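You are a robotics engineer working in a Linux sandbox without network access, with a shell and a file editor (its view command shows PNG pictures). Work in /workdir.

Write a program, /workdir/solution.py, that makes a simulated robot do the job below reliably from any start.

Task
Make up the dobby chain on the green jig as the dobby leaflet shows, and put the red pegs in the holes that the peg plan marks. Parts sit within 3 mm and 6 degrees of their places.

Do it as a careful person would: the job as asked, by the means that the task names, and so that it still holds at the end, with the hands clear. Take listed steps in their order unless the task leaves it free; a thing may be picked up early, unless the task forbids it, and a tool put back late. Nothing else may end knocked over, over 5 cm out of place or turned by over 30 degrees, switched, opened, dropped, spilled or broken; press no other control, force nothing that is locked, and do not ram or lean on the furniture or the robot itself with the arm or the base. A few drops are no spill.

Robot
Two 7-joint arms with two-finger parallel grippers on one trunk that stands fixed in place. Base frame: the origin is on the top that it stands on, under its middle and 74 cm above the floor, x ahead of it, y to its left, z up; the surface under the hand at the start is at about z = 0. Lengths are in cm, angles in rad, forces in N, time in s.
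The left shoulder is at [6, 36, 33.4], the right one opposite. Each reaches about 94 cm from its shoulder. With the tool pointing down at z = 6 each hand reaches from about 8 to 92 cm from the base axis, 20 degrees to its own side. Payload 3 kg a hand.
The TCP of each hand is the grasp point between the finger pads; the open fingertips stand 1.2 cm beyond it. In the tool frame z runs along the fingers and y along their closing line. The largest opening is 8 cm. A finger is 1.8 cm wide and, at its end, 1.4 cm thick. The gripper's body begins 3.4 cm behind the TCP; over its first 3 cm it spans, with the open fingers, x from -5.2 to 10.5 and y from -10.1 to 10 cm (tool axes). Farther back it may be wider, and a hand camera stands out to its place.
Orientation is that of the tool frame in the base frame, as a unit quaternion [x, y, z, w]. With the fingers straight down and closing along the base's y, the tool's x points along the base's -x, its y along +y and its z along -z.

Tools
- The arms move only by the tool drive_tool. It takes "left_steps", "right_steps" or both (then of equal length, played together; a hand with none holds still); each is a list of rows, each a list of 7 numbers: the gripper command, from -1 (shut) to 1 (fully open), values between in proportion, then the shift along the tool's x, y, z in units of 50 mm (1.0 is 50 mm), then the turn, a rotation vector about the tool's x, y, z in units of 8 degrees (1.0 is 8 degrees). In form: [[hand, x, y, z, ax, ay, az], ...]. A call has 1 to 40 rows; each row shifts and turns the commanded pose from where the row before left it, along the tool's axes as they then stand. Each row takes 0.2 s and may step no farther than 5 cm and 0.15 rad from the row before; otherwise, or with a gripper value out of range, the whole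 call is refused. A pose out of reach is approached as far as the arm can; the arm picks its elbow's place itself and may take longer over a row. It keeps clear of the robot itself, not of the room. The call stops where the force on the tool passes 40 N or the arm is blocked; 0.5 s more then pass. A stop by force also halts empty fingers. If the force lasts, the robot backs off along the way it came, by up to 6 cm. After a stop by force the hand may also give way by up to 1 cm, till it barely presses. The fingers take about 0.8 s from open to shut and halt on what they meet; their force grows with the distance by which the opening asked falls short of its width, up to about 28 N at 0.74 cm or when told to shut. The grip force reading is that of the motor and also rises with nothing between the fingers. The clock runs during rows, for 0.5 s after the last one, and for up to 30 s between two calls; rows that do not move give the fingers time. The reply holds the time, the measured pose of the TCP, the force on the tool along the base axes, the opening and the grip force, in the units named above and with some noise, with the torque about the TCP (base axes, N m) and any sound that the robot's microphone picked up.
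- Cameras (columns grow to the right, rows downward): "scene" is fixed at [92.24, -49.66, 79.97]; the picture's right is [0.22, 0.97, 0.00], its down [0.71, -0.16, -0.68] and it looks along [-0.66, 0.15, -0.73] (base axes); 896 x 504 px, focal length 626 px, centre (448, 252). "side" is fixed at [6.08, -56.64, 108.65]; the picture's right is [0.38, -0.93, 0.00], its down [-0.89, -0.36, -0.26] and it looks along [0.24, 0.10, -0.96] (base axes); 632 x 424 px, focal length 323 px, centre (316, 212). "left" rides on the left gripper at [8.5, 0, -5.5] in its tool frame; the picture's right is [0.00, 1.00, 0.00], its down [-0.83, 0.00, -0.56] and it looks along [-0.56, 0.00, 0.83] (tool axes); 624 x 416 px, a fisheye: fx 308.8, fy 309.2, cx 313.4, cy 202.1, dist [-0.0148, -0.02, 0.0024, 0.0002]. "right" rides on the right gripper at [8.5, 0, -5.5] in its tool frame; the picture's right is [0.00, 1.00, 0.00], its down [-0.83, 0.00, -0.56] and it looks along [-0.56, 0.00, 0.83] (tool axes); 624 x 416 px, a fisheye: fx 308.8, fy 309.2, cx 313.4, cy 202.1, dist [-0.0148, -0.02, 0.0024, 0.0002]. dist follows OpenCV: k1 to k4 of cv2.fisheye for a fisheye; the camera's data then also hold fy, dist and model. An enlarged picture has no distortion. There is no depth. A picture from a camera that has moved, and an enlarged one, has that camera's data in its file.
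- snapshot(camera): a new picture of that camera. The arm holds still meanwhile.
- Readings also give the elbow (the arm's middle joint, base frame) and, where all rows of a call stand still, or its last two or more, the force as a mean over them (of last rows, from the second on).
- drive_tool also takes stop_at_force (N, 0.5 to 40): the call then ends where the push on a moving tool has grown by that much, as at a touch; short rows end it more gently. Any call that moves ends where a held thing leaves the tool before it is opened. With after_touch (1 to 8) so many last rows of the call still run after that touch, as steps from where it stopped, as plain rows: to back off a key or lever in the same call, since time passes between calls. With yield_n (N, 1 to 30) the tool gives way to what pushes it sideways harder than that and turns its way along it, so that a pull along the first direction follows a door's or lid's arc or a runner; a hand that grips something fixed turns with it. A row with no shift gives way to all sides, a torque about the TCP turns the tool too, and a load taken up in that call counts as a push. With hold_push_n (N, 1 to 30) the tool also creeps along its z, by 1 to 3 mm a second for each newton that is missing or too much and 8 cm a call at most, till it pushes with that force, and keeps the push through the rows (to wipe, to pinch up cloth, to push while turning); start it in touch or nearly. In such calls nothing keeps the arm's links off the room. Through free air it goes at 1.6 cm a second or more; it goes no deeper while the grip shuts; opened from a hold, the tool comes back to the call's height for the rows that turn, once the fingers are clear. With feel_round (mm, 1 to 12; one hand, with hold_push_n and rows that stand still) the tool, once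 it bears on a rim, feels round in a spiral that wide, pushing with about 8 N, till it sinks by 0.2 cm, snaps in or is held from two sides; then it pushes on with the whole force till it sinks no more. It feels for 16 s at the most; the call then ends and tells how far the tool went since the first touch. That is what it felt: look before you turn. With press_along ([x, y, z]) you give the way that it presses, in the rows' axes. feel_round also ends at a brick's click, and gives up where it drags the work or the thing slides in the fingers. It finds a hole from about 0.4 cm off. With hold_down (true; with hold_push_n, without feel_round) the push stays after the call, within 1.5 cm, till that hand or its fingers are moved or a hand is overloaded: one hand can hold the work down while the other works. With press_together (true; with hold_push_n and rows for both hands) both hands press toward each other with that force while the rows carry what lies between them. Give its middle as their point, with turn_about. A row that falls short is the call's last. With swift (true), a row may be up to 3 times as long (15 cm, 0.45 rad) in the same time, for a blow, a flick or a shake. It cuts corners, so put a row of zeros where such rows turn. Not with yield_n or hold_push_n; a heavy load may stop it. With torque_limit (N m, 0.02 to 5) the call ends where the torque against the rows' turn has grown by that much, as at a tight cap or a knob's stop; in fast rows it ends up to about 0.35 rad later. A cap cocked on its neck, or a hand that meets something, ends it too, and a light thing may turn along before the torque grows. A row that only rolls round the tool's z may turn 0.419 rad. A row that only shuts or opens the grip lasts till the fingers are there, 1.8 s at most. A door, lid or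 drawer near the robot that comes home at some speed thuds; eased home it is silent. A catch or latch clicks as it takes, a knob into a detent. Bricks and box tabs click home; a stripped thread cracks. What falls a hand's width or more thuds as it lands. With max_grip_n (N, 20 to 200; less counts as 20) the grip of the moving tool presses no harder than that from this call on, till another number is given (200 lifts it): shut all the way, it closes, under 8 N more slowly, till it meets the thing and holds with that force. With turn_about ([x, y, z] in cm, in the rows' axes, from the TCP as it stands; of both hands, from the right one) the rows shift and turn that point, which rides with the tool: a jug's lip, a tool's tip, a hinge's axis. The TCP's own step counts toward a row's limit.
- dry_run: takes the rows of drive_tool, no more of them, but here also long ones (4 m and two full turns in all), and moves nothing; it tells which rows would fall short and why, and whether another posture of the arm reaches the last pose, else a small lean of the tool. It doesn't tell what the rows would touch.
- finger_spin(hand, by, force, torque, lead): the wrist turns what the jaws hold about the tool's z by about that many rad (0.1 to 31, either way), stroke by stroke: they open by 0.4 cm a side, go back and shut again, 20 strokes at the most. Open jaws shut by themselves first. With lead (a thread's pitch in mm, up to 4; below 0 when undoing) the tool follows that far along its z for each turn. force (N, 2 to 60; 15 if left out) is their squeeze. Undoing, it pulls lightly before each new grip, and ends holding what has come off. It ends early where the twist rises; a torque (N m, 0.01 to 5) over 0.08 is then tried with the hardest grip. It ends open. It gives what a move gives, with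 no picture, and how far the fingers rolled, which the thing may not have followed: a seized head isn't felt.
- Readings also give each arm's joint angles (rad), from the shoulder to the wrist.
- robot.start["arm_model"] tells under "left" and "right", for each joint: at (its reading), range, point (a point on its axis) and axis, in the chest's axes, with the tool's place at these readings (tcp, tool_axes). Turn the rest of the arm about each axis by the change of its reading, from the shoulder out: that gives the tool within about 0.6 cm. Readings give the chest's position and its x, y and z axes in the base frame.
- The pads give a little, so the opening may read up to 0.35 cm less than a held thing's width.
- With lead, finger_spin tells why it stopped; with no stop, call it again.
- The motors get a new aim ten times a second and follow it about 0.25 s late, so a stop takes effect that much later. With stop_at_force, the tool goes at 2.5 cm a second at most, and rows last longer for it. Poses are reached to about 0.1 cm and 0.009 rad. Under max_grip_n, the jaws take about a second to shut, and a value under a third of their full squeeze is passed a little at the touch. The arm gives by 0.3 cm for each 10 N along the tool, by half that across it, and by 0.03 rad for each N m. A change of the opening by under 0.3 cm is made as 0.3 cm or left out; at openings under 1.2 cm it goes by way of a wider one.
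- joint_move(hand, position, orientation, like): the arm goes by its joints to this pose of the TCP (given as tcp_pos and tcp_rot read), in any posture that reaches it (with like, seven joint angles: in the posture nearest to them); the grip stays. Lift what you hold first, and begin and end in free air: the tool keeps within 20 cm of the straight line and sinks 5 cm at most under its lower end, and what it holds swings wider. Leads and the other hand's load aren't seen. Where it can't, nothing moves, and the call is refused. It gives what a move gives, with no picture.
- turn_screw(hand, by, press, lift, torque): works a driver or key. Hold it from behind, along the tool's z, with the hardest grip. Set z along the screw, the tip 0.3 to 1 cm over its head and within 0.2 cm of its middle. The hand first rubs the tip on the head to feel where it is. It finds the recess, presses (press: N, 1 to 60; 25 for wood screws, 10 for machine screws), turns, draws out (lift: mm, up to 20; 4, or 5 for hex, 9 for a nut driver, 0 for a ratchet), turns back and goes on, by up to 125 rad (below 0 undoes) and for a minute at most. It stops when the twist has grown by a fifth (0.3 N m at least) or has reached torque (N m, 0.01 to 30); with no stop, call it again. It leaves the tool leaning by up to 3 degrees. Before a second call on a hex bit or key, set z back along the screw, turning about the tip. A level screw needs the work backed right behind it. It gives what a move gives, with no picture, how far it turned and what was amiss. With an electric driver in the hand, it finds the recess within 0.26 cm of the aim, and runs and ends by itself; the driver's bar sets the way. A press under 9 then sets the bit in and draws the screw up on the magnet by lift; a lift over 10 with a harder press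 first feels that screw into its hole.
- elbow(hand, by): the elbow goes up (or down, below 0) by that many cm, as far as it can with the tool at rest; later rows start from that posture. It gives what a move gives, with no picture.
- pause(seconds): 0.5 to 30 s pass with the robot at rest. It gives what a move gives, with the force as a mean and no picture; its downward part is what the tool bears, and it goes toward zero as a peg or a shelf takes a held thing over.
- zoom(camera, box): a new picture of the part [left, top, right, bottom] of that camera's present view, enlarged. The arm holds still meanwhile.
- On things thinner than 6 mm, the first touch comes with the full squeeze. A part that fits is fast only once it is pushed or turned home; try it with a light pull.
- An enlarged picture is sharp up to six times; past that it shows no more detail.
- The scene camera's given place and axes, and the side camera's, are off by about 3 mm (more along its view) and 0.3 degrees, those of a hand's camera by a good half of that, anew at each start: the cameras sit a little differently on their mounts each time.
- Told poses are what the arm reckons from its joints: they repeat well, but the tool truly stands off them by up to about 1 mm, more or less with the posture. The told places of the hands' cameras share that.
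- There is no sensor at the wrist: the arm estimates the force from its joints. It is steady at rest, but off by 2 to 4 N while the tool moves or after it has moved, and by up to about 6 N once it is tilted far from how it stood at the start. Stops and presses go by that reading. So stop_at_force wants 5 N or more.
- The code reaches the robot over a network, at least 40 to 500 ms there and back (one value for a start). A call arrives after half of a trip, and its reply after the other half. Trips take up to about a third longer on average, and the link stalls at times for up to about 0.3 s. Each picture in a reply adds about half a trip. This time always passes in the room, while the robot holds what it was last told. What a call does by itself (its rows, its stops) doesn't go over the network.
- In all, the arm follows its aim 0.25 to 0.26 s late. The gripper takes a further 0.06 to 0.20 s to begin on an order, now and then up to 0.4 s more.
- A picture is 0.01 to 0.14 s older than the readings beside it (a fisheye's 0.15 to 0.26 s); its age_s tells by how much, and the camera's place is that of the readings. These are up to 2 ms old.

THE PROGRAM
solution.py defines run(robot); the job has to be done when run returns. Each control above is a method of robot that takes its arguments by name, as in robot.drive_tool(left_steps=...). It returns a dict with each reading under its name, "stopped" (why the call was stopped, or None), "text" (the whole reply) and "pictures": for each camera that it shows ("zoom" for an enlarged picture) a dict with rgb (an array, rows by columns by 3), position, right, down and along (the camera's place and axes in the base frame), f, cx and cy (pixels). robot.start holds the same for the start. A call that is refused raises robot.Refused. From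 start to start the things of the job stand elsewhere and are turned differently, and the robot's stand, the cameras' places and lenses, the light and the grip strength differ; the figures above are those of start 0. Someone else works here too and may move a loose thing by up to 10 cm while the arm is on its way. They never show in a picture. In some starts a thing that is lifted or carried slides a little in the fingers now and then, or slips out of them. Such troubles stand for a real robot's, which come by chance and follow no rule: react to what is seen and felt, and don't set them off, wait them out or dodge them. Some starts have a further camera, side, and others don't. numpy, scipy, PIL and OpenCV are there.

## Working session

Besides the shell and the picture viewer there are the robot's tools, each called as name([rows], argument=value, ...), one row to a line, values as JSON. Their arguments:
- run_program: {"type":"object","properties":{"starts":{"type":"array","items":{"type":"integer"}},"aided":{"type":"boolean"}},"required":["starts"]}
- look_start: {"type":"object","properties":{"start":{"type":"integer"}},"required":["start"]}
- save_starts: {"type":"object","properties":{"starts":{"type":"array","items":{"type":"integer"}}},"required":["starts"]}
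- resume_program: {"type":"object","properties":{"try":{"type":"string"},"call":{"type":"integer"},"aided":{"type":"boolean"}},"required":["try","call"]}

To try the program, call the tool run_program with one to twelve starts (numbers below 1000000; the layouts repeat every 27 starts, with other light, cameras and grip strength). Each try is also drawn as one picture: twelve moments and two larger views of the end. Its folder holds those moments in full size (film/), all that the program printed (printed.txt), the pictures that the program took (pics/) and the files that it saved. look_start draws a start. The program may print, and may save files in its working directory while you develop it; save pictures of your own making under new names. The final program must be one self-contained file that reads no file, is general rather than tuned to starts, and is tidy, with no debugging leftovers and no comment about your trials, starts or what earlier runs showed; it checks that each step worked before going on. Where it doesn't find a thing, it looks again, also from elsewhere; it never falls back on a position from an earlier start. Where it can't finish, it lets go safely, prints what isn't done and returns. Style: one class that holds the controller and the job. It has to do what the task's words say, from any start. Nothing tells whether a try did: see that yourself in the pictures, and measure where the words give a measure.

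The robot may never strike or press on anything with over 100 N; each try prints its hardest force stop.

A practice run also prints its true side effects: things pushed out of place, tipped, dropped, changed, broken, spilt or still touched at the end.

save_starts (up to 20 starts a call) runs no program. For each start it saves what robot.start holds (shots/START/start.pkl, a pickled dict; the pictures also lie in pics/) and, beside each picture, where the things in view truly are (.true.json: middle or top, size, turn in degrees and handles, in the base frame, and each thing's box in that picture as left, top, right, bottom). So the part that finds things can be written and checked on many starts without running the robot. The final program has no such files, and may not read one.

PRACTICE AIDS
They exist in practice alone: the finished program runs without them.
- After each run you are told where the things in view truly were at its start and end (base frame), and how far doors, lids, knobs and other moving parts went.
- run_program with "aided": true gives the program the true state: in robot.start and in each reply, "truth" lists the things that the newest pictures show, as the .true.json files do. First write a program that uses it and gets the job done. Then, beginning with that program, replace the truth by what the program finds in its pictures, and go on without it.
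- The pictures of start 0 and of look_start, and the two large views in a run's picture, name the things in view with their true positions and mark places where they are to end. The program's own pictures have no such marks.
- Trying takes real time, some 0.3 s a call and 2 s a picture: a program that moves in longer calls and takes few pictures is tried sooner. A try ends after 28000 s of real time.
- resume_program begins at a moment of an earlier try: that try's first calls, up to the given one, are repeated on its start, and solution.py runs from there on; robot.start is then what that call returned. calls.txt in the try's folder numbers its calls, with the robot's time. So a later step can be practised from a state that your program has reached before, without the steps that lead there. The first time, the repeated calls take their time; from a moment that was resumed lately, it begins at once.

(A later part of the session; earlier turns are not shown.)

View /workdir/runs/017_start21/film.png

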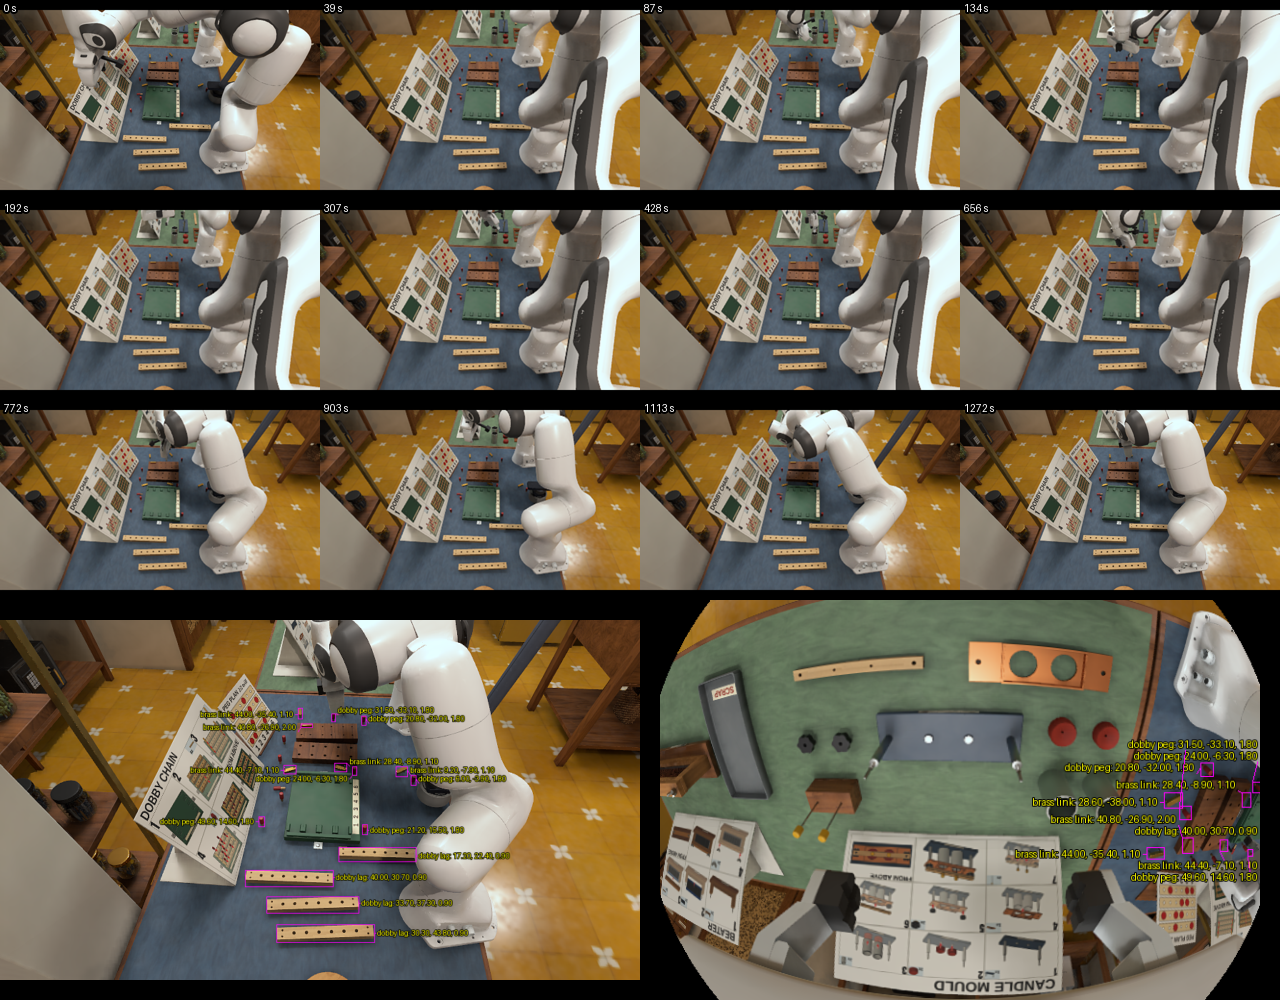

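```bash
cd /workdir && ls src dev && wc -l src/*.py && cat src/10_head.py src/20_robot.py
```

```text
dev:
base.py
build.sh
cam.py
d3.py
data.py
data2.py
dbg.py
dry.pkl
exp_dry.py
exp_finger.py
exp_survey.py
fixed.pkl
h1.py
h2.py
h3.py
k1.py
k2.py
k3.py
kin.py
lg.sh
lst.py
m.py
mock.py
o1.py
o10.py
o2.py
o3.py
o4.py
o5.py
o6.py
o7.py
o8.py
o9.py
p1.py
p2.py
p3.py
p4.py
p5.py
q1.py
q2.py
q3.py
q4.py
q5.py
q6.py
q7.py
sh.py
sph.py
sph2.py
state0.pkl
state1.pkl
state11.pkl
state13.pkl
state15.pkl
state16.pkl
state17.pkl
state21.pkl
state22.pkl
state4.pkl
state6.pkl
state9.pkl
sub.py
t1.py
v.png
v2.png

src:
10_head.py
20_robot.py
30_camera.py
40_things.py
50_finding.py
55_handling.py
60_motion.py
65_seeing.py
70_planning.py
80_job.py
  106 src/10_head.py
  215 src/20_robot.py
  141 src/30_camera.py
  156 src/40_things.py
  286 src/50_finding.py
   69 src/55_handling.py
  164 src/60_motion.py
  177 src/65_seeing.py
  148 src/70_planning.py
  236 src/80_job.py
 1698 total
"""Make up the dobby chain on the green jig and peg it as the peg plan shows.

Lengths are in cm and poses are 4x4 matrices in the base frame.
"""
from itertools import product
from types import SimpleNamespace as Record

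import cv2
import numpy as np
from scipy import ndimage
from scipy.spatial import ConvexHull
from scipy.spatial.distance import cdist
from scipy.spatial.transform import Rotation


# ---------------------------------------------------------------- geometry

def shift(x=0.0, y=0.0, z=0.0):
    pose = np.eye(4)
    pose[:3, 3] = x, y, z
    return pose


def turn(axis, degrees):
    i, j = {"x": (1, 2), "y": (2, 0), "z": (0, 1)}[axis]
    pose = np.eye(4)
    pose[i, i] = pose[j, j] = np.cos(np.radians(degrees))
    pose[j, i] = np.sin(np.radians(degrees))
    pose[i, j] = -pose[j, i]
    return pose


def inverse(pose):
    return np.linalg.inv(pose)


def carry(pose, points):
    """Points of a frame, or of a stack of frames, in the parent frame."""
    return np.asarray(points) @ np.swapaxes(pose[..., :3, :3], -1, -2) + pose[..., None, :3, 3]


def unit(vectors):
    return vectors / np.maximum(np.linalg.norm(vectors, axis=-1, keepdims=True), 1e-9)


def difference(start, goal):
    """Shift and rotation vector, in base axes, from one pose to another."""
    spin = goal[..., :3, :3] @ np.swapaxes(start[..., :3, :3], -1, -2)
    return goal[..., :3, 3] - start[..., :3, 3], Rotation.from_matrix(spin).as_rotvec()


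def between(start, goal, count):
    """Evenly spaced poses from start to goal, both included."""
    way, spin = difference(start, goal)
    share = np.linspace(0, 1, count)[:, None]
    poses = np.tile(start, (count, 1, 1))
    poses[:, :3, 3] += share * way
    poses[:, :3, :3] = Rotation.from_rotvec(share * spin).as_matrix() @ start[:3, :3]
    return poses


def lattice(*axes):
    return np.array(list(product(*axes)), float)


def box(pose, half, rounding=0.0):
    return Record(pose=pose, half=np.array(half, float) - rounding, rounding=rounding)


def block(xs, ys, zs, rounding=0.0):
    """A box along the axes, given by its limits."""
    limits = np.array([xs, ys, zs], float)
    return box(shift(*limits.mean(1)), np.ptp(limits, axis=1) / 2, rounding)


def moved(pose, boxes):
    return [Record(pose=pose @ b.pose, half=b.half, rounding=b.rounding) for b in boxes]


def box_distance(points, boxes, reach=np.inf):
    """Signed distance of each point to the nearest box; boxes beyond reach may be left out."""
    flat = points.reshape(-1, 3)
    low, high = flat.min(0), flat.max(0)
    nearest = np.full(len(flat), 1e3)
    for b in boxes:
        axes, centre = b.pose[:3, :3], b.pose[:3, 3]
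        extent = np.abs(axes) @ b.half + b.rounding + reach
        if np.all(centre + extent > low) and np.all(centre - extent < high):
            over = np.abs((flat - centre) @ axes) - b.half
            outside = np.maximum(over, 0)
            distance = np.sqrt(np.einsum("ij,ij->i", outside, outside))
            inside = distance == 0
            distance[inside] = over[inside].max(1)
            np.minimum(nearest, distance - b.rounding, out=nearest)
    return nearest.reshape(points.shape[:-1])


def clearance(poses, balls, boxes):
    """For each pose of a body made of balls (x, y, z, radius), its least distance to the boxes."""
    return (box_distance(carry(poses, balls[:, :3]), boxes, 8.0) - balls[:, 3]).min(-1)


def balls_at(points, radius):
    return np.c_[points, np.full(len(points), radius)]


# ---------------------------------------------------------------- the robot

HANDS = ("right", "left")
OTHER = {"right": "left", "left": "right"}
MIRROR = {"right": np.eye(4), "left": np.diag([1.0, -1, 1, 1])}
DOWN = np.diag([-1.0, 1, -1, 1])
ARM_BASE = shift(6, -36, 0.1)
# Modified Denavit-Hartenberg rows (a, d, alpha) of the right arm; the left is its mirror image.
DH = ((0, 33.3, 0), (0, 0, -90), (0, 31.6, 90), (8.25, 0, 90), (-8.25, 38.4, -90), (0, 0, 90),
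      (8.8, 0, 90))
JOINT_FRAMES = [turn("x", alpha) @ shift(a, 0, d) for a, d, alpha in DH]
JOINT_SIGN = np.array([1, 1, 1, -1, 1, -1, 1.0])
JOINT_ZERO = np.array([0, 0, 0, 0, 0, np.pi, 0])
JOINT_RANGE = np.array([[-2.862, -1.727, -2.862, 0.105, -2.862, -0.575, -3.647],
                        [2.862, 1.727, 2.862, 3.036, 2.862, 3.124, 2.076]])
FLANGE_TO_TOOL = shift(z=20.7) @ turn("z", 180)
PARKED = np.array([-1.5, -0.4, 0, 2.4, 0, 1.1, -1.5])
CAMERA_TILT = 34.2
CAMERA_MOUNT = shift(8.5, 0, -5.5) @ turn("y", -CAMERA_TILT) @ turn("z", 90)
FINGER_TIP = 1.2

# The arm's links as balls: link, centre in that link's frame, radius.
ARM_BALLS = np.array([
    (0, 0, 0, 3, 7.3), (0, 0, 0, 9, 6.2), (0, -6, 0, 4, 8.0), (0, -12, 0, 3, 7.0),
    (1, 0, 0, -17, 5.7), (1, 0, -1, -12, 5.7), (1, 0, -4, -6, 5.3), (1, 0, -7.5, 0, 5.7),
    (1, 0, -3, 0, 5.7), (2, 0, 0, 3, 5.7), (2, 0, 0, 7.5, 5.7), (2, 0, -6, 4, 5.3),
    (2, 0, -12, 1, 5.7), (2, 0, -17, 0, 5.7), (3, 0, 0, -10, 5.7), (3, 2, 1, -6, 5.5),
    (3, 8.25, 6, 0, 5.5), (3, 8.25, 2, 0, 5.5), (3, 5, 4, -3, 5.3), (4, 0, 0, 2, 5.5),
    (4, 0, 0, 6, 5.5), (4, -4, 3, 4, 5.3), (4, -8.25, 9.5, 0, 5.7), (4, -7, 6, 1, 5.5),
    (5, 0, 0, -22, 5.7), (5, 0, 3, -18, 5.0), (5, 0, 7, -14, 3.8), (5, 0, 8.5, -10, 3.5),
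    (5, 0, 9, -6, 3.8), (5, 0, 8, 0, 5.0), (5, 0, 5, 0, 5.0), (6, 0, 0, 1, 4.8),
    (6, 4.5, 0, 1, 5.0), (6, 8.8, 4, 0, 5.2), (6, 8.8, -1, 0, 4.6)])
ARM_LINK, ARM_RADIUS = ARM_BALLS[:, 0].astype(int), ARM_BALLS[:, 4]
# The gripper's body, wrist and camera in the tool frame.
PALM_BALLS = np.vstack([
    balls_at(lattice((-1, 1), np.linspace(-9.2, 9.2, 15), (-4.4,)), 1.05),
    balls_at(lattice((0,), np.linspace(-8.2, 8.2, 9), (-6.5, -9.5)), 2.25),
    balls_at(lattice((-4.4,), (-0.8, 0.8), (-5.3, -7.5)), 1.0),
    [(0, 0, -13, 4.6), (0, 0, -17, 4.6), (0, 6, -13.5, 3.2), (0, -6, -13.5, 3.2),
     (9.3, 0, -6.6, 2.4), (6.3, 0, -8, 1.3), (3.5, 0, -9.3, 1.6)]])
# The whole hand in few balls, for long moves.
COARSE_HAND = np.vstack([
    balls_at(lattice((0,), (-7.5, -2.5, 2.5, 7.5), (-6.3, -11.5)), 3.7),
    balls_at(lattice((0,), (-4.5, 0, 4.5), (-1.0,)), 2.6),
    [(0, 0, -16, 4.8), (9.3, 0, -6.6, 2.4), (5, 0, -8.6, 2.0), (-3.8, 0, -6.4, 2.6)]])
# The table, the camera mast between the arms and the arms' own feet.
FIXTURES = [
    block((-60, 130), (-200, 200), (-30, 0)),
    *(box(turn("z", yaw), (5.2, 2.2, 5.5)) for yaw in range(0, 180, 45)),
    block((-3, 3), (-3, 3), (0, 9)), block((-10, 7.5), (-3, 3), (8.8, 12)),
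    box(shift(-6.6, 0, 40) @ turn("y", -12.4), (2.6, 2.6, 34), 2.0),
    block((-22, -4), (-10, 10), (60, 80)),
    block((-10, 4.5), (26.3, 45.7), (-1, 2.5)), block((-10, 4.5), (-45.7, -26.3), (-1, 2.5)),
    block((-12, 13.3), (28.7, 43.3), (-8, 12), 7.2), block((-12, 13.3), (-43.3, -28.7), (-8, 12), 7.2)]
# Long moves keep over the things on the table and away from the furniture round it.
AIRWAY = [block((-60, 130), (-200, 200), (-30, 6)), block((-90, -26), (-200, 200), (0, 150)),
          block((73, 130), (-200, 200), (0, 150))]


def card_zone(first, last):
    """The space at the back of the table, between two values of y, where cards may lean."""
    return box(shift(45, (first + last) / 2) @ turn("y", 22) @ shift(15, 0, 15), (15, (last - first) / 2, 18))


def neighbours(y):
    """The space that other work may take up on both sides of a jig at this y."""
    return [card_zone(-200, y - 58), card_zone(y + 52, 200),
            block((-12, 75), (-200, y - 66), (0, 18)), block((-12, 75), (y + 62, 200), (0, 18))]


def finger_balls(opening):
    """Points all over the two fingers at this opening."""
    x, depth, z, side = lattice(np.linspace(-0.9, 0.9, 4), (0, 0.5, 1),
                                np.linspace(FINGER_TIP, -3.4, 8), (-1, 1)).T
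    thickness = np.interp(FINGER_TIP - z, (1.8, 2.5, 3.6, 4.6), (1.45, 1.6, 2.3, 2.65))
    return balls_at(np.c_[x, side * (opening / 2 + depth * thickness), z], 0.0)


def hand_balls(opening):
    return np.vstack([PALM_BALLS + (0, 0, 0, 0.3), finger_balls(opening)])


def hand_boxes(opening):
    """A hand as boxes in its tool frame, the fingers first."""
    fingers = [block((-0.9, 0.9), sorted((side * opening / 2, side * (opening / 2 + thick))), span)
               for side in (-1, 1) for thick, span in ((1.55, (-1.2, FINGER_TIP)), (2.7, (-3.4, -1.2)))]
    return fingers + [block((-2.2, 2.2), (-10.3, 10.3), (-12, -3.4)), block((-5.4, 0), (-1.8, 1.8), (-8.5, -4.3)),
                      block((2, 11.7), (-2.4, 2.4), (-11, -4.2), 1.5), block((-4.6, 4.6), (-9, 9), (-22, -10), 3)]


def about_z(angles):
    poses = np.tile(np.eye(4), (len(angles), 1, 1))
    poses[:, 0, 0] = poses[:, 1, 1] = np.cos(angles)
    poses[:, 1, 0] = np.sin(angles)
    poses[:, 0, 1] = -poses[:, 1, 0]
    return poses


def link_frames(hand, postures):
    """Frames of links 0 to 7 and of the tool, for each row of joint readings."""
    angles = np.atleast_2d(postures) * JOINT_SIGN + JOINT_ZERO
    frames = [np.tile(MIRROR[hand] @ ARM_BASE, (len(angles), 1, 1))]
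    for joint, fixed in enumerate(JOINT_FRAMES):
        frames.append(frames[-1] @ fixed @ about_z(angles[:, joint]))
    frames.append(frames[-1] @ FLANGE_TO_TOOL @ MIRROR[hand])
    return np.stack(frames, 1)


def arm_points(frames):
    frames = frames[:, ARM_LINK]
    return np.einsum("nbij,bj->nbi", frames[..., :3, :3], ARM_BALLS[:, 1:4]) + frames[..., :3, 3]


def whole_arm(hand, posture, balls=COARSE_HAND):
    """An arm with its hand as balls in the base frame."""
    frames = link_frames(hand, posture)
    points = np.vstack([arm_points(frames)[0], carry(frames[0, 8], balls[:, :3])])
    return np.c_[points, np.r_[ARM_RADIUS, balls[:, 3]]]


def ball_gap(points, radii, balls):
    """For each set of balls in a stack, the least gap to a set of fixed balls."""
    gaps = cdist(points.reshape(-1, 3), balls[:, :3]) - balls[:, 3]
    return (gaps.min(1).reshape(points.shape[:2]) - radii).min(1)


def limit_margin(postures):
    return np.minimum(postures - JOINT_RANGE[0], JOINT_RANGE[1] - postures).min(-1)


def postures_for(hand, tool, samples=60):
    """Joint readings that give this tool pose, in closed form for sampled wrist rolls."""
    flange = inverse(ARM_BASE) @ MIRROR[hand] @ tool @ MIRROR[hand] @ inverse(FLANGE_TO_TOOL)
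    q7 = np.linspace(*JOINT_RANGE[:, 6], samples)
    wrist = flange @ about_z(-q7) @ inverse(JOINT_FRAMES[6])
    shoulder = (inverse(wrist) @ [0, 0, 33.3, 1])[:, :3]
    upper, lower = np.hypot(31.6, 8.25), np.hypot(38.4, 8.25)
    found = []
    with np.errstate(invalid="ignore"):
        elbow = np.arccos((upper ** 2 + lower ** 2 - (shoulder ** 2).sum(1)) / (2 * upper * lower))
        q4 = elbow - np.pi - np.arctan2(8.25, 31.6) - np.arctan2(8.25, 38.4)
        across = 8.25 - 8.25 * np.cos(q4) - 31.6 * np.sin(q4)
        along = 8.25 * np.sin(q4) - 31.6 * np.cos(q4) - 38.4
        spread = np.arccos(along / np.hypot(shoulder[:, 0], shoulder[:, 1]))
        for wrist_side in (1, -1):
            q6 = np.arctan2(shoulder[:, 0], shoulder[:, 1]) + wrist_side * spread
            sixth = JOINT_FRAMES[5] @ about_z(q6)
            seen = np.einsum("nij,nj->ni", sixth[:, :3, :3], shoulder)
            q5 = np.arctan2(0, across) - np.arctan2(seen[:, 1], seen[:, 0])
            forearm = JOINT_FRAMES[3] @ about_z(q4) @ JOINT_FRAMES[4] @ about_z(q5) @ sixth
            third = wrist[:, :3, :3] @ np.swapaxes(forearm[:, :3, :3], 1, 2)
            for side in (1, -1):
                q1 = np.arctan2(side * third[:, 1, 2], side * third[:, 0, 2])
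                q2 = side * np.arccos(np.clip(third[:, 2, 2], -1, 1))
                q3 = np.arctan2(side * third[:, 2, 1], -side * third[:, 2, 0])
                postures = (np.c_[q1, q2, q3, q4, q5, q6, q7] - JOINT_ZERO) * JOINT_SIGN
                postures[:, :6] = (postures[:, :6] + np.pi) % (2 * np.pi) - np.pi
                found.append(postures[limit_margin(postures) > 0.05])
    found = np.concatenate(found)
    found = found[np.argsort(awkwardness(found))]
    if len(found) > 1:
        # With the forearm square to the tool the roll samples skip the upright postures.
        middles = (found[0] + found[1:6]) / 2
        middles = middles[np.abs(middles - found[0]).max(1) < 1.1]
        found = np.vstack([found, follow(hand, middles, tool)])
    return found[np.isfinite(found[:, 0])]


def follow(hand, postures, tool):
    """Where the least joint motion takes these postures on the way to a nearby tool pose.

    A posture that can't get there comes back as NaN.
    """
    postures = np.array(postures, ndmin=2)
    if not len(postures):
        return postures
    goal = MIRROR[hand] @ tool @ MIRROR[hand]
    for _ in range(30):
        frames = link_frames("right", postures)
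        way, spin = difference(frames[:, 8], goal)
        error = np.c_[way, 30 * spin]
        size = np.linalg.norm(error, axis=1, keepdims=True)
        if size.max() < 0.05:
            break
        axes = frames[:, 1:8, :3, 2] * JOINT_SIGN[:, None]
        levers = frames[:, 8:, :3, 3] - frames[:, 1:8, :3, 3]
        rates = np.concatenate([np.cross(axes, levers), 30 * axes], 2)
        step = error * np.minimum(1, 2.5 / np.maximum(size, 1e-9))
        damped = np.swapaxes(rates, 1, 2) @ rates + 2.0 * np.eye(6)
        postures += (rates @ np.linalg.solve(damped, step[..., None]))[..., 0]
    postures[(size[:, 0] > 0.1) | (limit_margin(postures) < 0.04)] = np.nan
    return postures


def self_clearance(frames, arm, palm):
    """Room left between an arm's far and near links, less what its controller keeps."""
    def gap(points, radii, links):
        chosen = np.isin(ARM_LINK, links)
        distance = np.linalg.norm(points[:, :, None] - arm[:, None, chosen], axis=-1)
        return (distance - radii[:, None] - ARM_RADIUS[chosen]).min((1, 2))

    wrist = ARM_LINK >= 5
    low_palm = COARSE_HAND[:, 2] > -10
    return np.min([gap(arm[:, wrist], ARM_RADIUS[wrist], (0, 1, 2)) - 2.0,
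                   gap(palm, COARSE_HAND[:, 3], (0, 1, 2)) - 4.0,
                   gap(palm[:, low_palm], COARSE_HAND[low_palm, 3], (3, 4, 5))], 0)


def awkwardness(postures):
    """A cost that prefers an upright arm with a straight wrist, away from the joint limits."""
    q = np.atleast_2d(postures)
    return (0.5 * q[:, 2] ** 2 + 0.3 * q[:, 4] ** 2 + 0.1 * q[:, 0] ** 2 + 0.05 * (q[:, 6] + 0.8) ** 2
            + 12 * np.maximum(0, 0.3 - limit_margin(q)) + 3 * np.maximum(0, 0.8 - q[:, 3]))
```

```bash
cd /workdir && cat src/30_camera.py src/40_things.py src/55_handling.py
```

```text
# ---------------------------------------------------------------- cameras

def make_view(picture):
    left, _, right = np.linalg.svd([picture["right"], picture["down"], picture["along"]])
    return Record(rgb=picture.get("rgb"), origin=np.array(picture["position"], float), axes=left @ right,
                  focal=np.array([picture["f"], picture.get("fy", picture["f"])], float),
                  centre=np.array([picture["cx"], picture["cy"]], float),
                  fisheye=picture["dist"] if picture.get("model") == "fisheye" else None)


def bend(view, angle):
    return 1 + sum(k * angle ** (2 * n + 2) for n, k in enumerate(view.fisheye))


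def project(view, points):
    """Pixels of points; those behind the camera fall far outside the picture."""
    local = (points - view.origin) @ view.axes.T
    if view.fisheye is None:
        flat = local[..., :2] / np.maximum(local[..., 2:], 1e-3)
    else:
        off_axis = np.hypot(local[..., :1], local[..., 1:2]) + 1e-9
        angle = np.arctan2(off_axis, local[..., 2:])
        flat = local[..., :2] / off_axis * angle * bend(view, np.minimum(angle, 1.3))
    return flat * view.focal + view.centre


def rays(view, pixels):
    flat = (np.asarray(pixels, float) - view.centre) / view.focal
    if view.fisheye is None:
        local = np.concatenate([flat, np.ones_like(flat[..., :1])], -1)
    else:
        bent = np.linalg.norm(flat, axis=-1, keepdims=True) + 1e-9
        angle = bent
        for _ in range(8):
            angle = bent / bend(view, angle)
        local = np.concatenate([flat / bent * np.sin(angle), np.cos(angle)], -1)
    return unit(local @ view.axes)


def on_level(view, pixels, height):
    """Where the rays through these pixels meet the level plane at this height."""
    way = rays(view, pixels)
    return view.origin + way * (height - view.origin[2]) / np.minimum(way[..., 2:], -1e-3)


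def hidden(origin, points, boxes=(), balls=()):
    """Which points lie behind a box or a ball, seen from the origin."""
    way = points - origin
    length = np.linalg.norm(way, axis=-1)
    blocked = np.zeros(length.shape, bool)
    for b in boxes:
        start = (origin - b.pose[:3, 3]) @ b.pose[:3, :3]
        step = way @ b.pose[:3, :3] + 1e-9
        half = b.half + b.rounding
        first, second = (-half - start) / step, (half - start) / step
        enter, leave = np.minimum(first, second).max(-1), np.maximum(first, second).min(-1)
        blocked |= (enter < leave) & (leave > 0) & (enter < 1 - 0.15 / length)
    for *centre, radius in balls:
        share = np.clip(way @ (centre - origin) / length ** 2, 0, 1)
        blocked |= np.linalg.norm(origin + share[..., None] * way - centre, axis=-1) < radius
    return blocked


def camera_poses(point, distance, leans, sides=range(0, 360, 45)):
    """Tool poses from which the hand's camera looks at a point, the easiest first.

    The camera leans away from the plumb line by one of leans, toward one of the bearings in sides.
    """
    poses = []
    for lean, side, yaw in product(leans, sides, range(-150, 181, 30)):
        if lean or side == sides[0]:
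            attitude = turn("z", side) @ turn("y", lean) @ turn("z", yaw - side) @ DOWN
            camera = shift(*point) @ attitude @ turn("z", 90) @ shift(z=-distance)
            tool = camera @ inverse(CAMERA_MOUNT)
            poses.append((lean + 0.15 * abs(yaw) + 20 * tool[2, 2], tool))
    return [tool for _, tool in sorted(poses, key=lambda entry: entry[0])]


def hand_blocks(tool, opening):
    """The parts of a hand that hide things from its own camera."""
    inner = opening / 2 - 0.05
    fingers = [block((-0.95, 1.1), sorted((side * inner, side * (inner + thick))), span)
               for side in (-1, 1) for thick, span in ((1.7, (-0.6, 1.25)), (2.8, (-3.4, -0.6)))]
    return moved(tool, fingers + [block((-2.2, 2.2), (-11, 11), (-12, -3.3))])


def in_picture(view, pixels, border=3):
    height, width = view.rgb.shape[:2]
    inside = np.all((pixels > border) & (pixels < (width - 1 - border, height - 1 - border)), -1)
    if view.fisheye is not None:
        inside &= np.linalg.norm(pixels - view.centre, axis=-1) < 0.48 * width
    return inside


def visible(view, points, boxes=()):
    seen = in_picture(view, project(view, points))
    seen[seen] = ~hidden(view.origin, points[seen], [*view.blocks, *boxes], view.balls)
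    return seen


def sample(image, pixels):
    pixels = np.clip(pixels, -1e4, 1e4).astype(np.float32)
    return cv2.remap(image, pixels[..., 0], pixels[..., 1], cv2.INTER_LINEAR,
                     borderMode=cv2.BORDER_REPLICATE)


def ramp(value, low, high):
    return np.clip((value - low) / (high - low), 0, 1)


def hues(rgb):
    """Log ratios red to green and green to blue, and the log of green."""
    logs = np.log(cv2.GaussianBlur(rgb.astype(np.float32), (0, 0), 0.8) + 8)
    return logs[..., 0] - logs[..., 1], logs[..., 1] - logs[..., 2], logs[..., 1]


def table_hue(rgb):
    """The hue of the blue table top, which tells a camera's colour cast."""
    red, yellow, light = hues(rgb)
    bluish = (yellow < np.percentile(yellow, 25)) & (red < 0.1) & (light > 3.8) & (light < 5.2)
    return np.median(red[bluish]), np.median(yellow[bluish])


def colour_maps(rgb, cast):
    """How much each pixel looks like each material, from 0 to 1."""
    red, yellow, light = hues(rgb)
    red, yellow = red - cast[0], yellow - cast[1]
    lead = yellow - red
    wood = ramp(red, 0.08, 0.16) * ramp(yellow, 0.28, 0.36) * ramp(lead, 0.0, 0.07) * ramp(lead, 0.36, 0.27)
    glare = ramp(light, 5.3, 5.42) * (1 - wood)
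    return {
        "red": ramp(lead, -0.2, -0.5),
        "brass": np.maximum(ramp(lead, 0.22, 0.36) * ramp(red, 0.03, 0.12), glare),
        "wood": wood,
        "brown": ramp(lead, 0.07, 0.01) * ramp(lead, -0.35, -0.2) * ramp(yellow, 0.18, 0.28),
        "green": ramp(yellow, 0.12, 0.22) * ramp(red, 0.1, 0.02),
        "pale": ramp(yellow, 0.04, 0.1) * ramp(red, 0.0, 0.06) * ramp(light, 4.7, 4.95) * ramp(lead, -0.1, 0),
        "warm": ramp(red + yellow, 0.05, 0.3),
        "dark": ramp(light, 5.4, 3.2)}


# ---------------------------------------------------------------- the things of the job

def ring(radius, z, x=0.0, y=0.0, count=24):
    angles = np.linspace(0, 2 * np.pi, count, endpoint=False)
    return np.c_[x + radius * np.cos(angles), y + radius * np.sin(angles), np.full(count, z)]


def piece(colour, spacing, *corners):
    """A convex piece of a model; a flat one shows only from above."""
    corners = np.vstack(corners)
    return Record(colour=colour, spacing=spacing, corners=corners, flat=np.ptp(corners[:, 2]) == 0)


def link_rim(z, inset=0.0):
    return np.vstack([ring(0.43 - inset, z, x, y, 16) for x in (-1.59, 1.59) for y in (-0.16, 0.16)])


LAG_HALF = np.array([10.8, 1.3, 0.9])
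PEG_HOLES = np.array([7.0, 4.2, 1.4, -1.4, -4.2, -7.0])
PIN_HOLES = lattice((-9.6, 9.6), (-0.7, 0.7))
LAG_HOLES = ([piece("dark", 0.17, ring(0.38, 0.9, x)) for x in PEG_HOLES]
             + [piece("dark", 0.15, ring(0.225, 0.9, x, y)) for x, y in PIN_HOLES])
LAG_TOP = [piece("wood", 0.3, lattice((-1, 1), (-1, 1), (1,)) * LAG_HALF)] + LAG_HOLES
# Each part has its origin in its middle and z up as it sits in the chain; long parts lie along x.
MODELS = {
    "lag": [piece("wood", 0.6, lattice((-1, 1), (-1, 1), (-1, 1)) * LAG_HALF)] + LAG_HOLES,
    "link": [piece("brass", 0.15, link_rim(0.2), link_rim(1.07), link_rim(1.11, 0.04))]
            + [piece("warm", 0.2, ring(0.185, 0.2, x, 0, 12), ring(0.185, -0.95, x, 0, 12),
                     ring(0.09, -1.1, x, 0, 12)) for x in (-1.5, 1.5)],
    "peg": [piece("red", 0.12, ring(0.6, -0.4), ring(0.6, 1.66), ring(0.55, 1.76), ring(0.44, 1.8)),
            piece("wood", 0.12, ring(0.35, -0.4), ring(0.35, -1.62), ring(0.2, -1.8))],
    "jig": [piece("green", 1.5, lattice((-11.1, 9.4), (-12.2, 12.2), (0, 1.8))),
            piece("pale", 0.4, lattice((-10.9, -9.05), (-10, 10), (1.8,)))],
    "rack": [piece("brown", 0.8, lattice((-10.5, 10.5), (-3.95, 3.95), (0, 2.3)))]}
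# A card's origin is under the middle of its lower edge; x runs back and the face leans that way.
CARD_FACE = shift(z=0.3) @ turn("y", -60)
CARD_SIZES = {"leaflet": (29.7, 42.0), "plan": (20.4, 19.4)}
MODELS.update({name: [piece("pale", 0.8, carry(CARD_FACE, lattice((0, high), (-wide / 2, wide / 2), (0, -0.1))))]
               for name, (high, wide) in CARD_SIZES.items()})
# The marks of the peg plan: rows from the numbers upward, columns 1 to 6.
PLAN_MARKS = carry(CARD_FACE, lattice(4.8 + 3.47 * np.arange(4), 2.76 * (2.5 - np.arange(6)), (0,)))
# The finger pads of the open hand as its camera sees them, traced on the planes of their faces.
PAD_OUTLINE = np.array([(-0.86, -0.61), (0.79, -1.48), (2.31, -1.48), (2.31, -0.31), (0.74, 1.04),
                        (-0.31, 1.07), (-0.79, 0.79), (-0.89, 0.24)])
PADS = [piece("dark", 0.15, np.insert(PAD_OUTLINE, 1, side * 4.0, 1)) for side in (-1, 1)]

SLOTS = np.array([-6.6, -2.2, 2.2, 6.6])
BODIES = {
    "lag": [box(np.eye(4), LAG_HALF, 0.4)],
    "link": [block((-2, 2), (-0.6, 0.6), (0.2, 1.1), 0.2), block((-1.75, 1.75), (-0.3, 0.3), (-1.1, 0.6), 0.2)],
    "peg": [block((-0.6, 0.6), (-0.6, 0.6), (-1.9, 2.0), 0.58)],
    "jig": [block((-11.1, 9.4), (-12.2, 12.2), (-1, 1.8)), block((-1.1, 1.1), (-14.2, 14.2), (-1, 0.3)),
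            block((-0.5, 0.5), (-13.7, 13.7), (-1, 0.7)),
            block((-8.6, 8.6), (10.9, 12.2), (0, 2.8)), block((-8.6, 8.6), (-12.2, -10.9), (0, 2.8))]
           + [block((x - 0.85, x + 0.85), (y - 1.2, y + 1.2), (0, 2.6))
              for x in (-8.5, -4.4, 0, 4.4, 8.5) for y in (-9.2, 9.2)],
    "rack": [block((-10.6, 10.6), (-4.05, 4.05), (-1, 2.35))]}
BODIES.update({name: moved(CARD_FACE, [block((-1, high), (-wide / 2, wide / 2), (-3, 0.05))])
               + [block((1, high * 0.6), (-wide / 2, wide / 2), (-1, 1.5))]
               for name, (high, wide) in CARD_SIZES.items()})

# The ways a part may rest, by the height of its coloured body over the ground: that body's
# footprint and the poses that go with it. A pose that reaches below the ground needs a hole.
RESTS = {
    "lag": [(1.8, (21.6, 2.6), [shift(z=0.9), shift(z=0.9) @ turn("x", 180)]
             + [shift(z=1.3) @ turn("x", roll) for roll in (90, -90)])],
    "link": [(1.75, (4.0, 1.2), [shift(z=1.1)]),
             (0.55, (4.0, 1.1), [shift(z=-0.2), shift(z=1.1) @ turn("x", 180)]
              + [turn("z", yaw) @ shift(0, 0.65, 0.59) @ turn("x", 90) for yaw in (0, 180)])],
    "peg": [(2.0, (1.2, 1.2), [shift(z=1.8), shift(z=0.4)]),
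            (0.6, (2.2, 1.2), [turn("z", yaw) @ shift(-0.7, 0, 0.6) @ turn("y", 90) for yaw in (0, 180)])]}
KINDS = ("lag", "link", "peg")
COLOURS = {"lag": "wood", "link": "brass", "peg": "red"}
# Turns that leave a part as it was.
SPINS = {kind: np.array([turn("z", yaw) for yaw in range(0, 360, step)])
         for kind, step in zip(KINDS, (180, 180, 15))}
PART_BALLS = {"lag": balls_at(lattice(np.linspace(-10, 10, 11), (0,), (0,)), 1.6),
              "link": balls_at(lattice((-1.3, 0, 1.3), (0,), (-0.4, 0.5)), 0.8),
              "peg": balls_at(lattice((0,), (0,), (-1.2, 0, 1.2)), 0.7)}
# How far a part goes down from where it first meets its slot or holes.
SEAT_DEPTH = {"lag": 0.75, "link": 1.3, "peg": 1.4}


def lowest(kind, pose):
    return min(carry(pose, part.corners)[:, 2].min() for part in MODELS[kind])


def grasp_table(kind, *families):
    """Tool poses in a part's frame, without those that only differ by a spin of the part.

    A family gives points, the closing line, the way down, how far the fingers reach down past
    the point, the width held, a penalty and the pitches of the tool about the closing line.
    """
    table = []
    for points, closing, down, reach, width, penalty, pitches in families:
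        for number, pitch, side in product(range(len(points)), pitches, (1, -1)):
            attitude = np.eye(4)
            attitude[:3, :3] = np.c_[np.cross(closing, down) * side, np.multiply(closing, side), down]
            corner = 0.9 * np.abs(turn("y", pitch)[2, :3]).sum()
            pose = (shift(*points[number]) @ attitude @ shift(z=reach - corner) @ turn("y", pitch)
                    @ shift(z=0.9 - FINGER_TIP))
            if all(np.abs(SPINS[kind] @ known.pose - pose).max((1, 2)).min() > 1e-6 for known in table):
                table.append(Record(pose=pose, width=width, penalty=penalty + 0.6 * number + (pitch / 32) ** 2))
    return sorted(table, key=lambda grasp: grasp.penalty)


X, Y, Z = np.eye(3)
GRASPS = {
    "lag": grasp_table(
        "lag",
        (lattice((0, 3, 6, 8), (0,), (0.9,)), Y, -Z, 0.8, 2.6, 0, (0, -15, 15, 30)),
        (lattice((3, 6), (0,), (0,)), Y, Z, 0.4, 2.6, 2, (0, 20)),
        (lattice((3, 6), (0,), (0,)), Z, Y, 0.2, 1.8, 2, (0, 20))),
    "link": grasp_table(
        "link",
        (lattice((0, 0.5, 1.05), (0,), (1.1,)), Y, -Z, 0.72, 1.15, 0, (0, -15, 15, 30, 44)),
        (lattice((1.05,), (0,), (1.1,)), Y, Z, -0.15, 1.15, 2.5, (0, -15, 20, 40)),
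        (lattice((2,), (0,), (0.68,)), Y, -X, 0.85, 1.15, 3, (0,)),
        (lattice((0,), (0, 0.5), (1.1,)), X, -Z, 0.72, 4.0, 2, (0, -15, 15, 30, 44)),
        (lattice((0,), (0, 0.5), (1.1,)), X, Z, -0.15, 4.0, 1.5, (0, -15, 20, 40)),
        (lattice((0,), (0,), (0.68, 0.2, 1.15)), X, Y, 0.43, 4.0, 1.5, (0, -15, 20, 40)),
        (lattice((0,), (0,), (0.68,)), Z, Y, 0.43, 0.85, 2, (0, -15, 20))),
    "peg": grasp_table(
        "peg",
        (lattice((0,), (0,), (1.8,)), Y, -Z, 1.5, 1.2, 0, (0, -20, 15, 30, 42, 54)),
        (lattice((0,), (0,), (1.8,)), Y, -Z, 0.9, 1.2, 1.5, (0, 20, 40)),
        (lattice((0,), (0,), (1.1,)), Y, X, 0.46, 1.2, 0.5, (38, 46, 54)),
        (lattice((0,), (0,), (-0.3,)), Y, X, 0.46, 1.2, 2, (0, -15, 20, 40)),
        (lattice((0,), (0,), (0,)), Z, X, 0.46, 3.6, 3.5, (0, 20)))}


def chain_places(jig, marks):
    """Where the parts belong, each with the slots and spots of the holes that take it."""
    slots = [jig @ shift(x, 0, 2.7) @ turn("z", 90) for x in SLOTS]
    places = [("lag", slot, []) for slot in slots]
    for end, row in product((9.6, -9.6), range(3)):
        places.append(("link", jig @ shift(SLOTS[row] + 2.2, end, 3.4),
                       [(slots[row], (end, -0.7, 0.9)), (slots[row + 1], (end, 0.7, 0.9))]))
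    for row, column in np.argwhere(marks):
        places.append(("peg", jig @ shift(SLOTS[row], PEG_HOLES[column], 4.0),
                       [(slots[row], (PEG_HOLES[column], 0, 0.9))]))
    return [Record(kind=kind, pose=pose, holes=holes) for kind, pose, holes in places]


def aligned(kind, pose, like):
    """The pose of a part, spun so as to be as near to another as it can."""
    spun = pose @ SPINS[kind]
    return spun[np.argmax((spun[:, :3, :3] * like[:3, :3]).sum((1, 2)))]


def sits_in(place, pose):
    way, spin = difference(place.pose, aligned(place.kind, pose, place.pose))
    askew = np.linalg.norm(spin[:2] if place.kind == "peg" else spin)
    return np.hypot(*way[:2]) < 0.6 and abs(way[2]) < 0.4 * SEAT_DEPTH[place.kind] and askew < (0.04 if place.kind == "lag" else 0.2)


# ---------------------------------------------------------------- holding parts

SLACK = 0.3
HOVER_HEIGHT = 8.6
STAND_OFF = 11.0
# What may follow a pick, the best first: seat the part, pass it to the other hand, or rest it on the table.
WAYS = ("seat", "pass", "rest")


def laden(kind, grasp):
    """The hand with a part in it, as balls in the tool frame."""
    balls = PART_BALLS[kind]
    return np.vstack([COARSE_HAND, np.c_[carry(inverse(grasp.pose), balls[:, :3]), balls[:, 3]]])


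def tool_options(kind, grasp, poses, boxes, rise, roll=0):
    """The tool poses that hold a part in one of these poses with the hand clear of the boxes.

    The hand has to be clear when raised by rise. With a roll it comes askew, and the part rights
    itself between the pads. Each option has a cost and the room at its sides.
    """
    skew = shift(z=0.9) @ turn("x", roll) @ shift(z=-0.9)
    tools = (poses[:, None] @ SPINS[kind] @ grasp.pose @ skew).reshape(-1, 4, 4)
    tools[:, 2, 3] += abs(np.radians(roll)) * min(grasp.width / 2 + 1.6, 2.0) * (kind != "lag")
    numbers = np.flatnonzero(tools[:, 2, 2] < -0.5)
    balls = hand_balls(grasp.width + SLACK)
    if len(numbers):
        numbers = numbers[clearance(shift(z=rise) @ tools[numbers], balls, boxes) > 0]
    if not len(numbers):
        return []
    gaps = np.minimum(clearance(shift(z=0.7) @ tools[numbers], balls, boxes), 1.0)
    return [Record(tool=tools[n], number=n // len(SPINS[kind]), grasp=grasp, skew=skew, gap=gap,
                   cost=8 * max(0.7 - gap, 0) ** 2 + 1.5 * (1 + tools[n, 2, 2]) + 0.3 * abs(roll))
            for n, gap in zip(numbers, gaps)]


def reach_cost(hand, tool):
    """A guess at how hard a tool pose is for an arm."""
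    outward = tool[:2, 3] - (MIRROR[hand] @ ARM_BASE)[:2, 3]
    wrist = np.linalg.norm(outward - 20 * tool[:2, 2])
    return 0.08 * (max(36 - wrist, 0) + max(wrist - 64, 0)) + 0.3 * (1 + unit(outward) @ tool[:2, 0])


def second_grasps(kind, held, grasp):
    """Tool poses in the part's frame at which another hand can take a held part in this grasp."""
    tools = SPINS[kind] @ grasp.pose
    tools = tools[tools[:, :3, 2] @ held.pose[:3, 2] < 0.6]
    if not len(tools):
        return tools
    relative = inverse(held.pose) @ tools
    balls = np.vstack([hand_balls(grasp.width + 1.2), finger_balls(grasp.width)])
    boxes = hand_boxes(held.width + 1.0) + hand_boxes(held.width)[:4]
    gaps = np.min([clearance(path, balls, boxes) for back in (0, 2.5, 6)
                   for path in (relative @ shift(z=-back), shift(z=back) @ relative)], 0)
    return tools[[n for n in np.argsort(-gaps)[:2] if gaps[n] > 0.15]]


def meeting_poses(giver, held, taken, spots):
    """Poses of a part in the air for a hand-over, those that suit both arms best first."""
    poses = np.tile(np.eye(4), (600, 1, 1))
    poses[:, :3, :3] = Rotation.random(600, random_state=0).as_matrix()
    merit = 0
    for hand, grasp in ((giver, held), (OTHER[giver], taken)):
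        tools = MIRROR[hand] @ poses @ grasp
        merit = merit + tools[:, :3, 2] @ (0.1, 0.8, -0.6) + 0.15 * tools[:, 2, 0]
    return [shift(*spot) @ poses[n] for first in (0, 8, 16) for spot in spots
            for n in np.argsort(-merit)[first:first + 8]]
```

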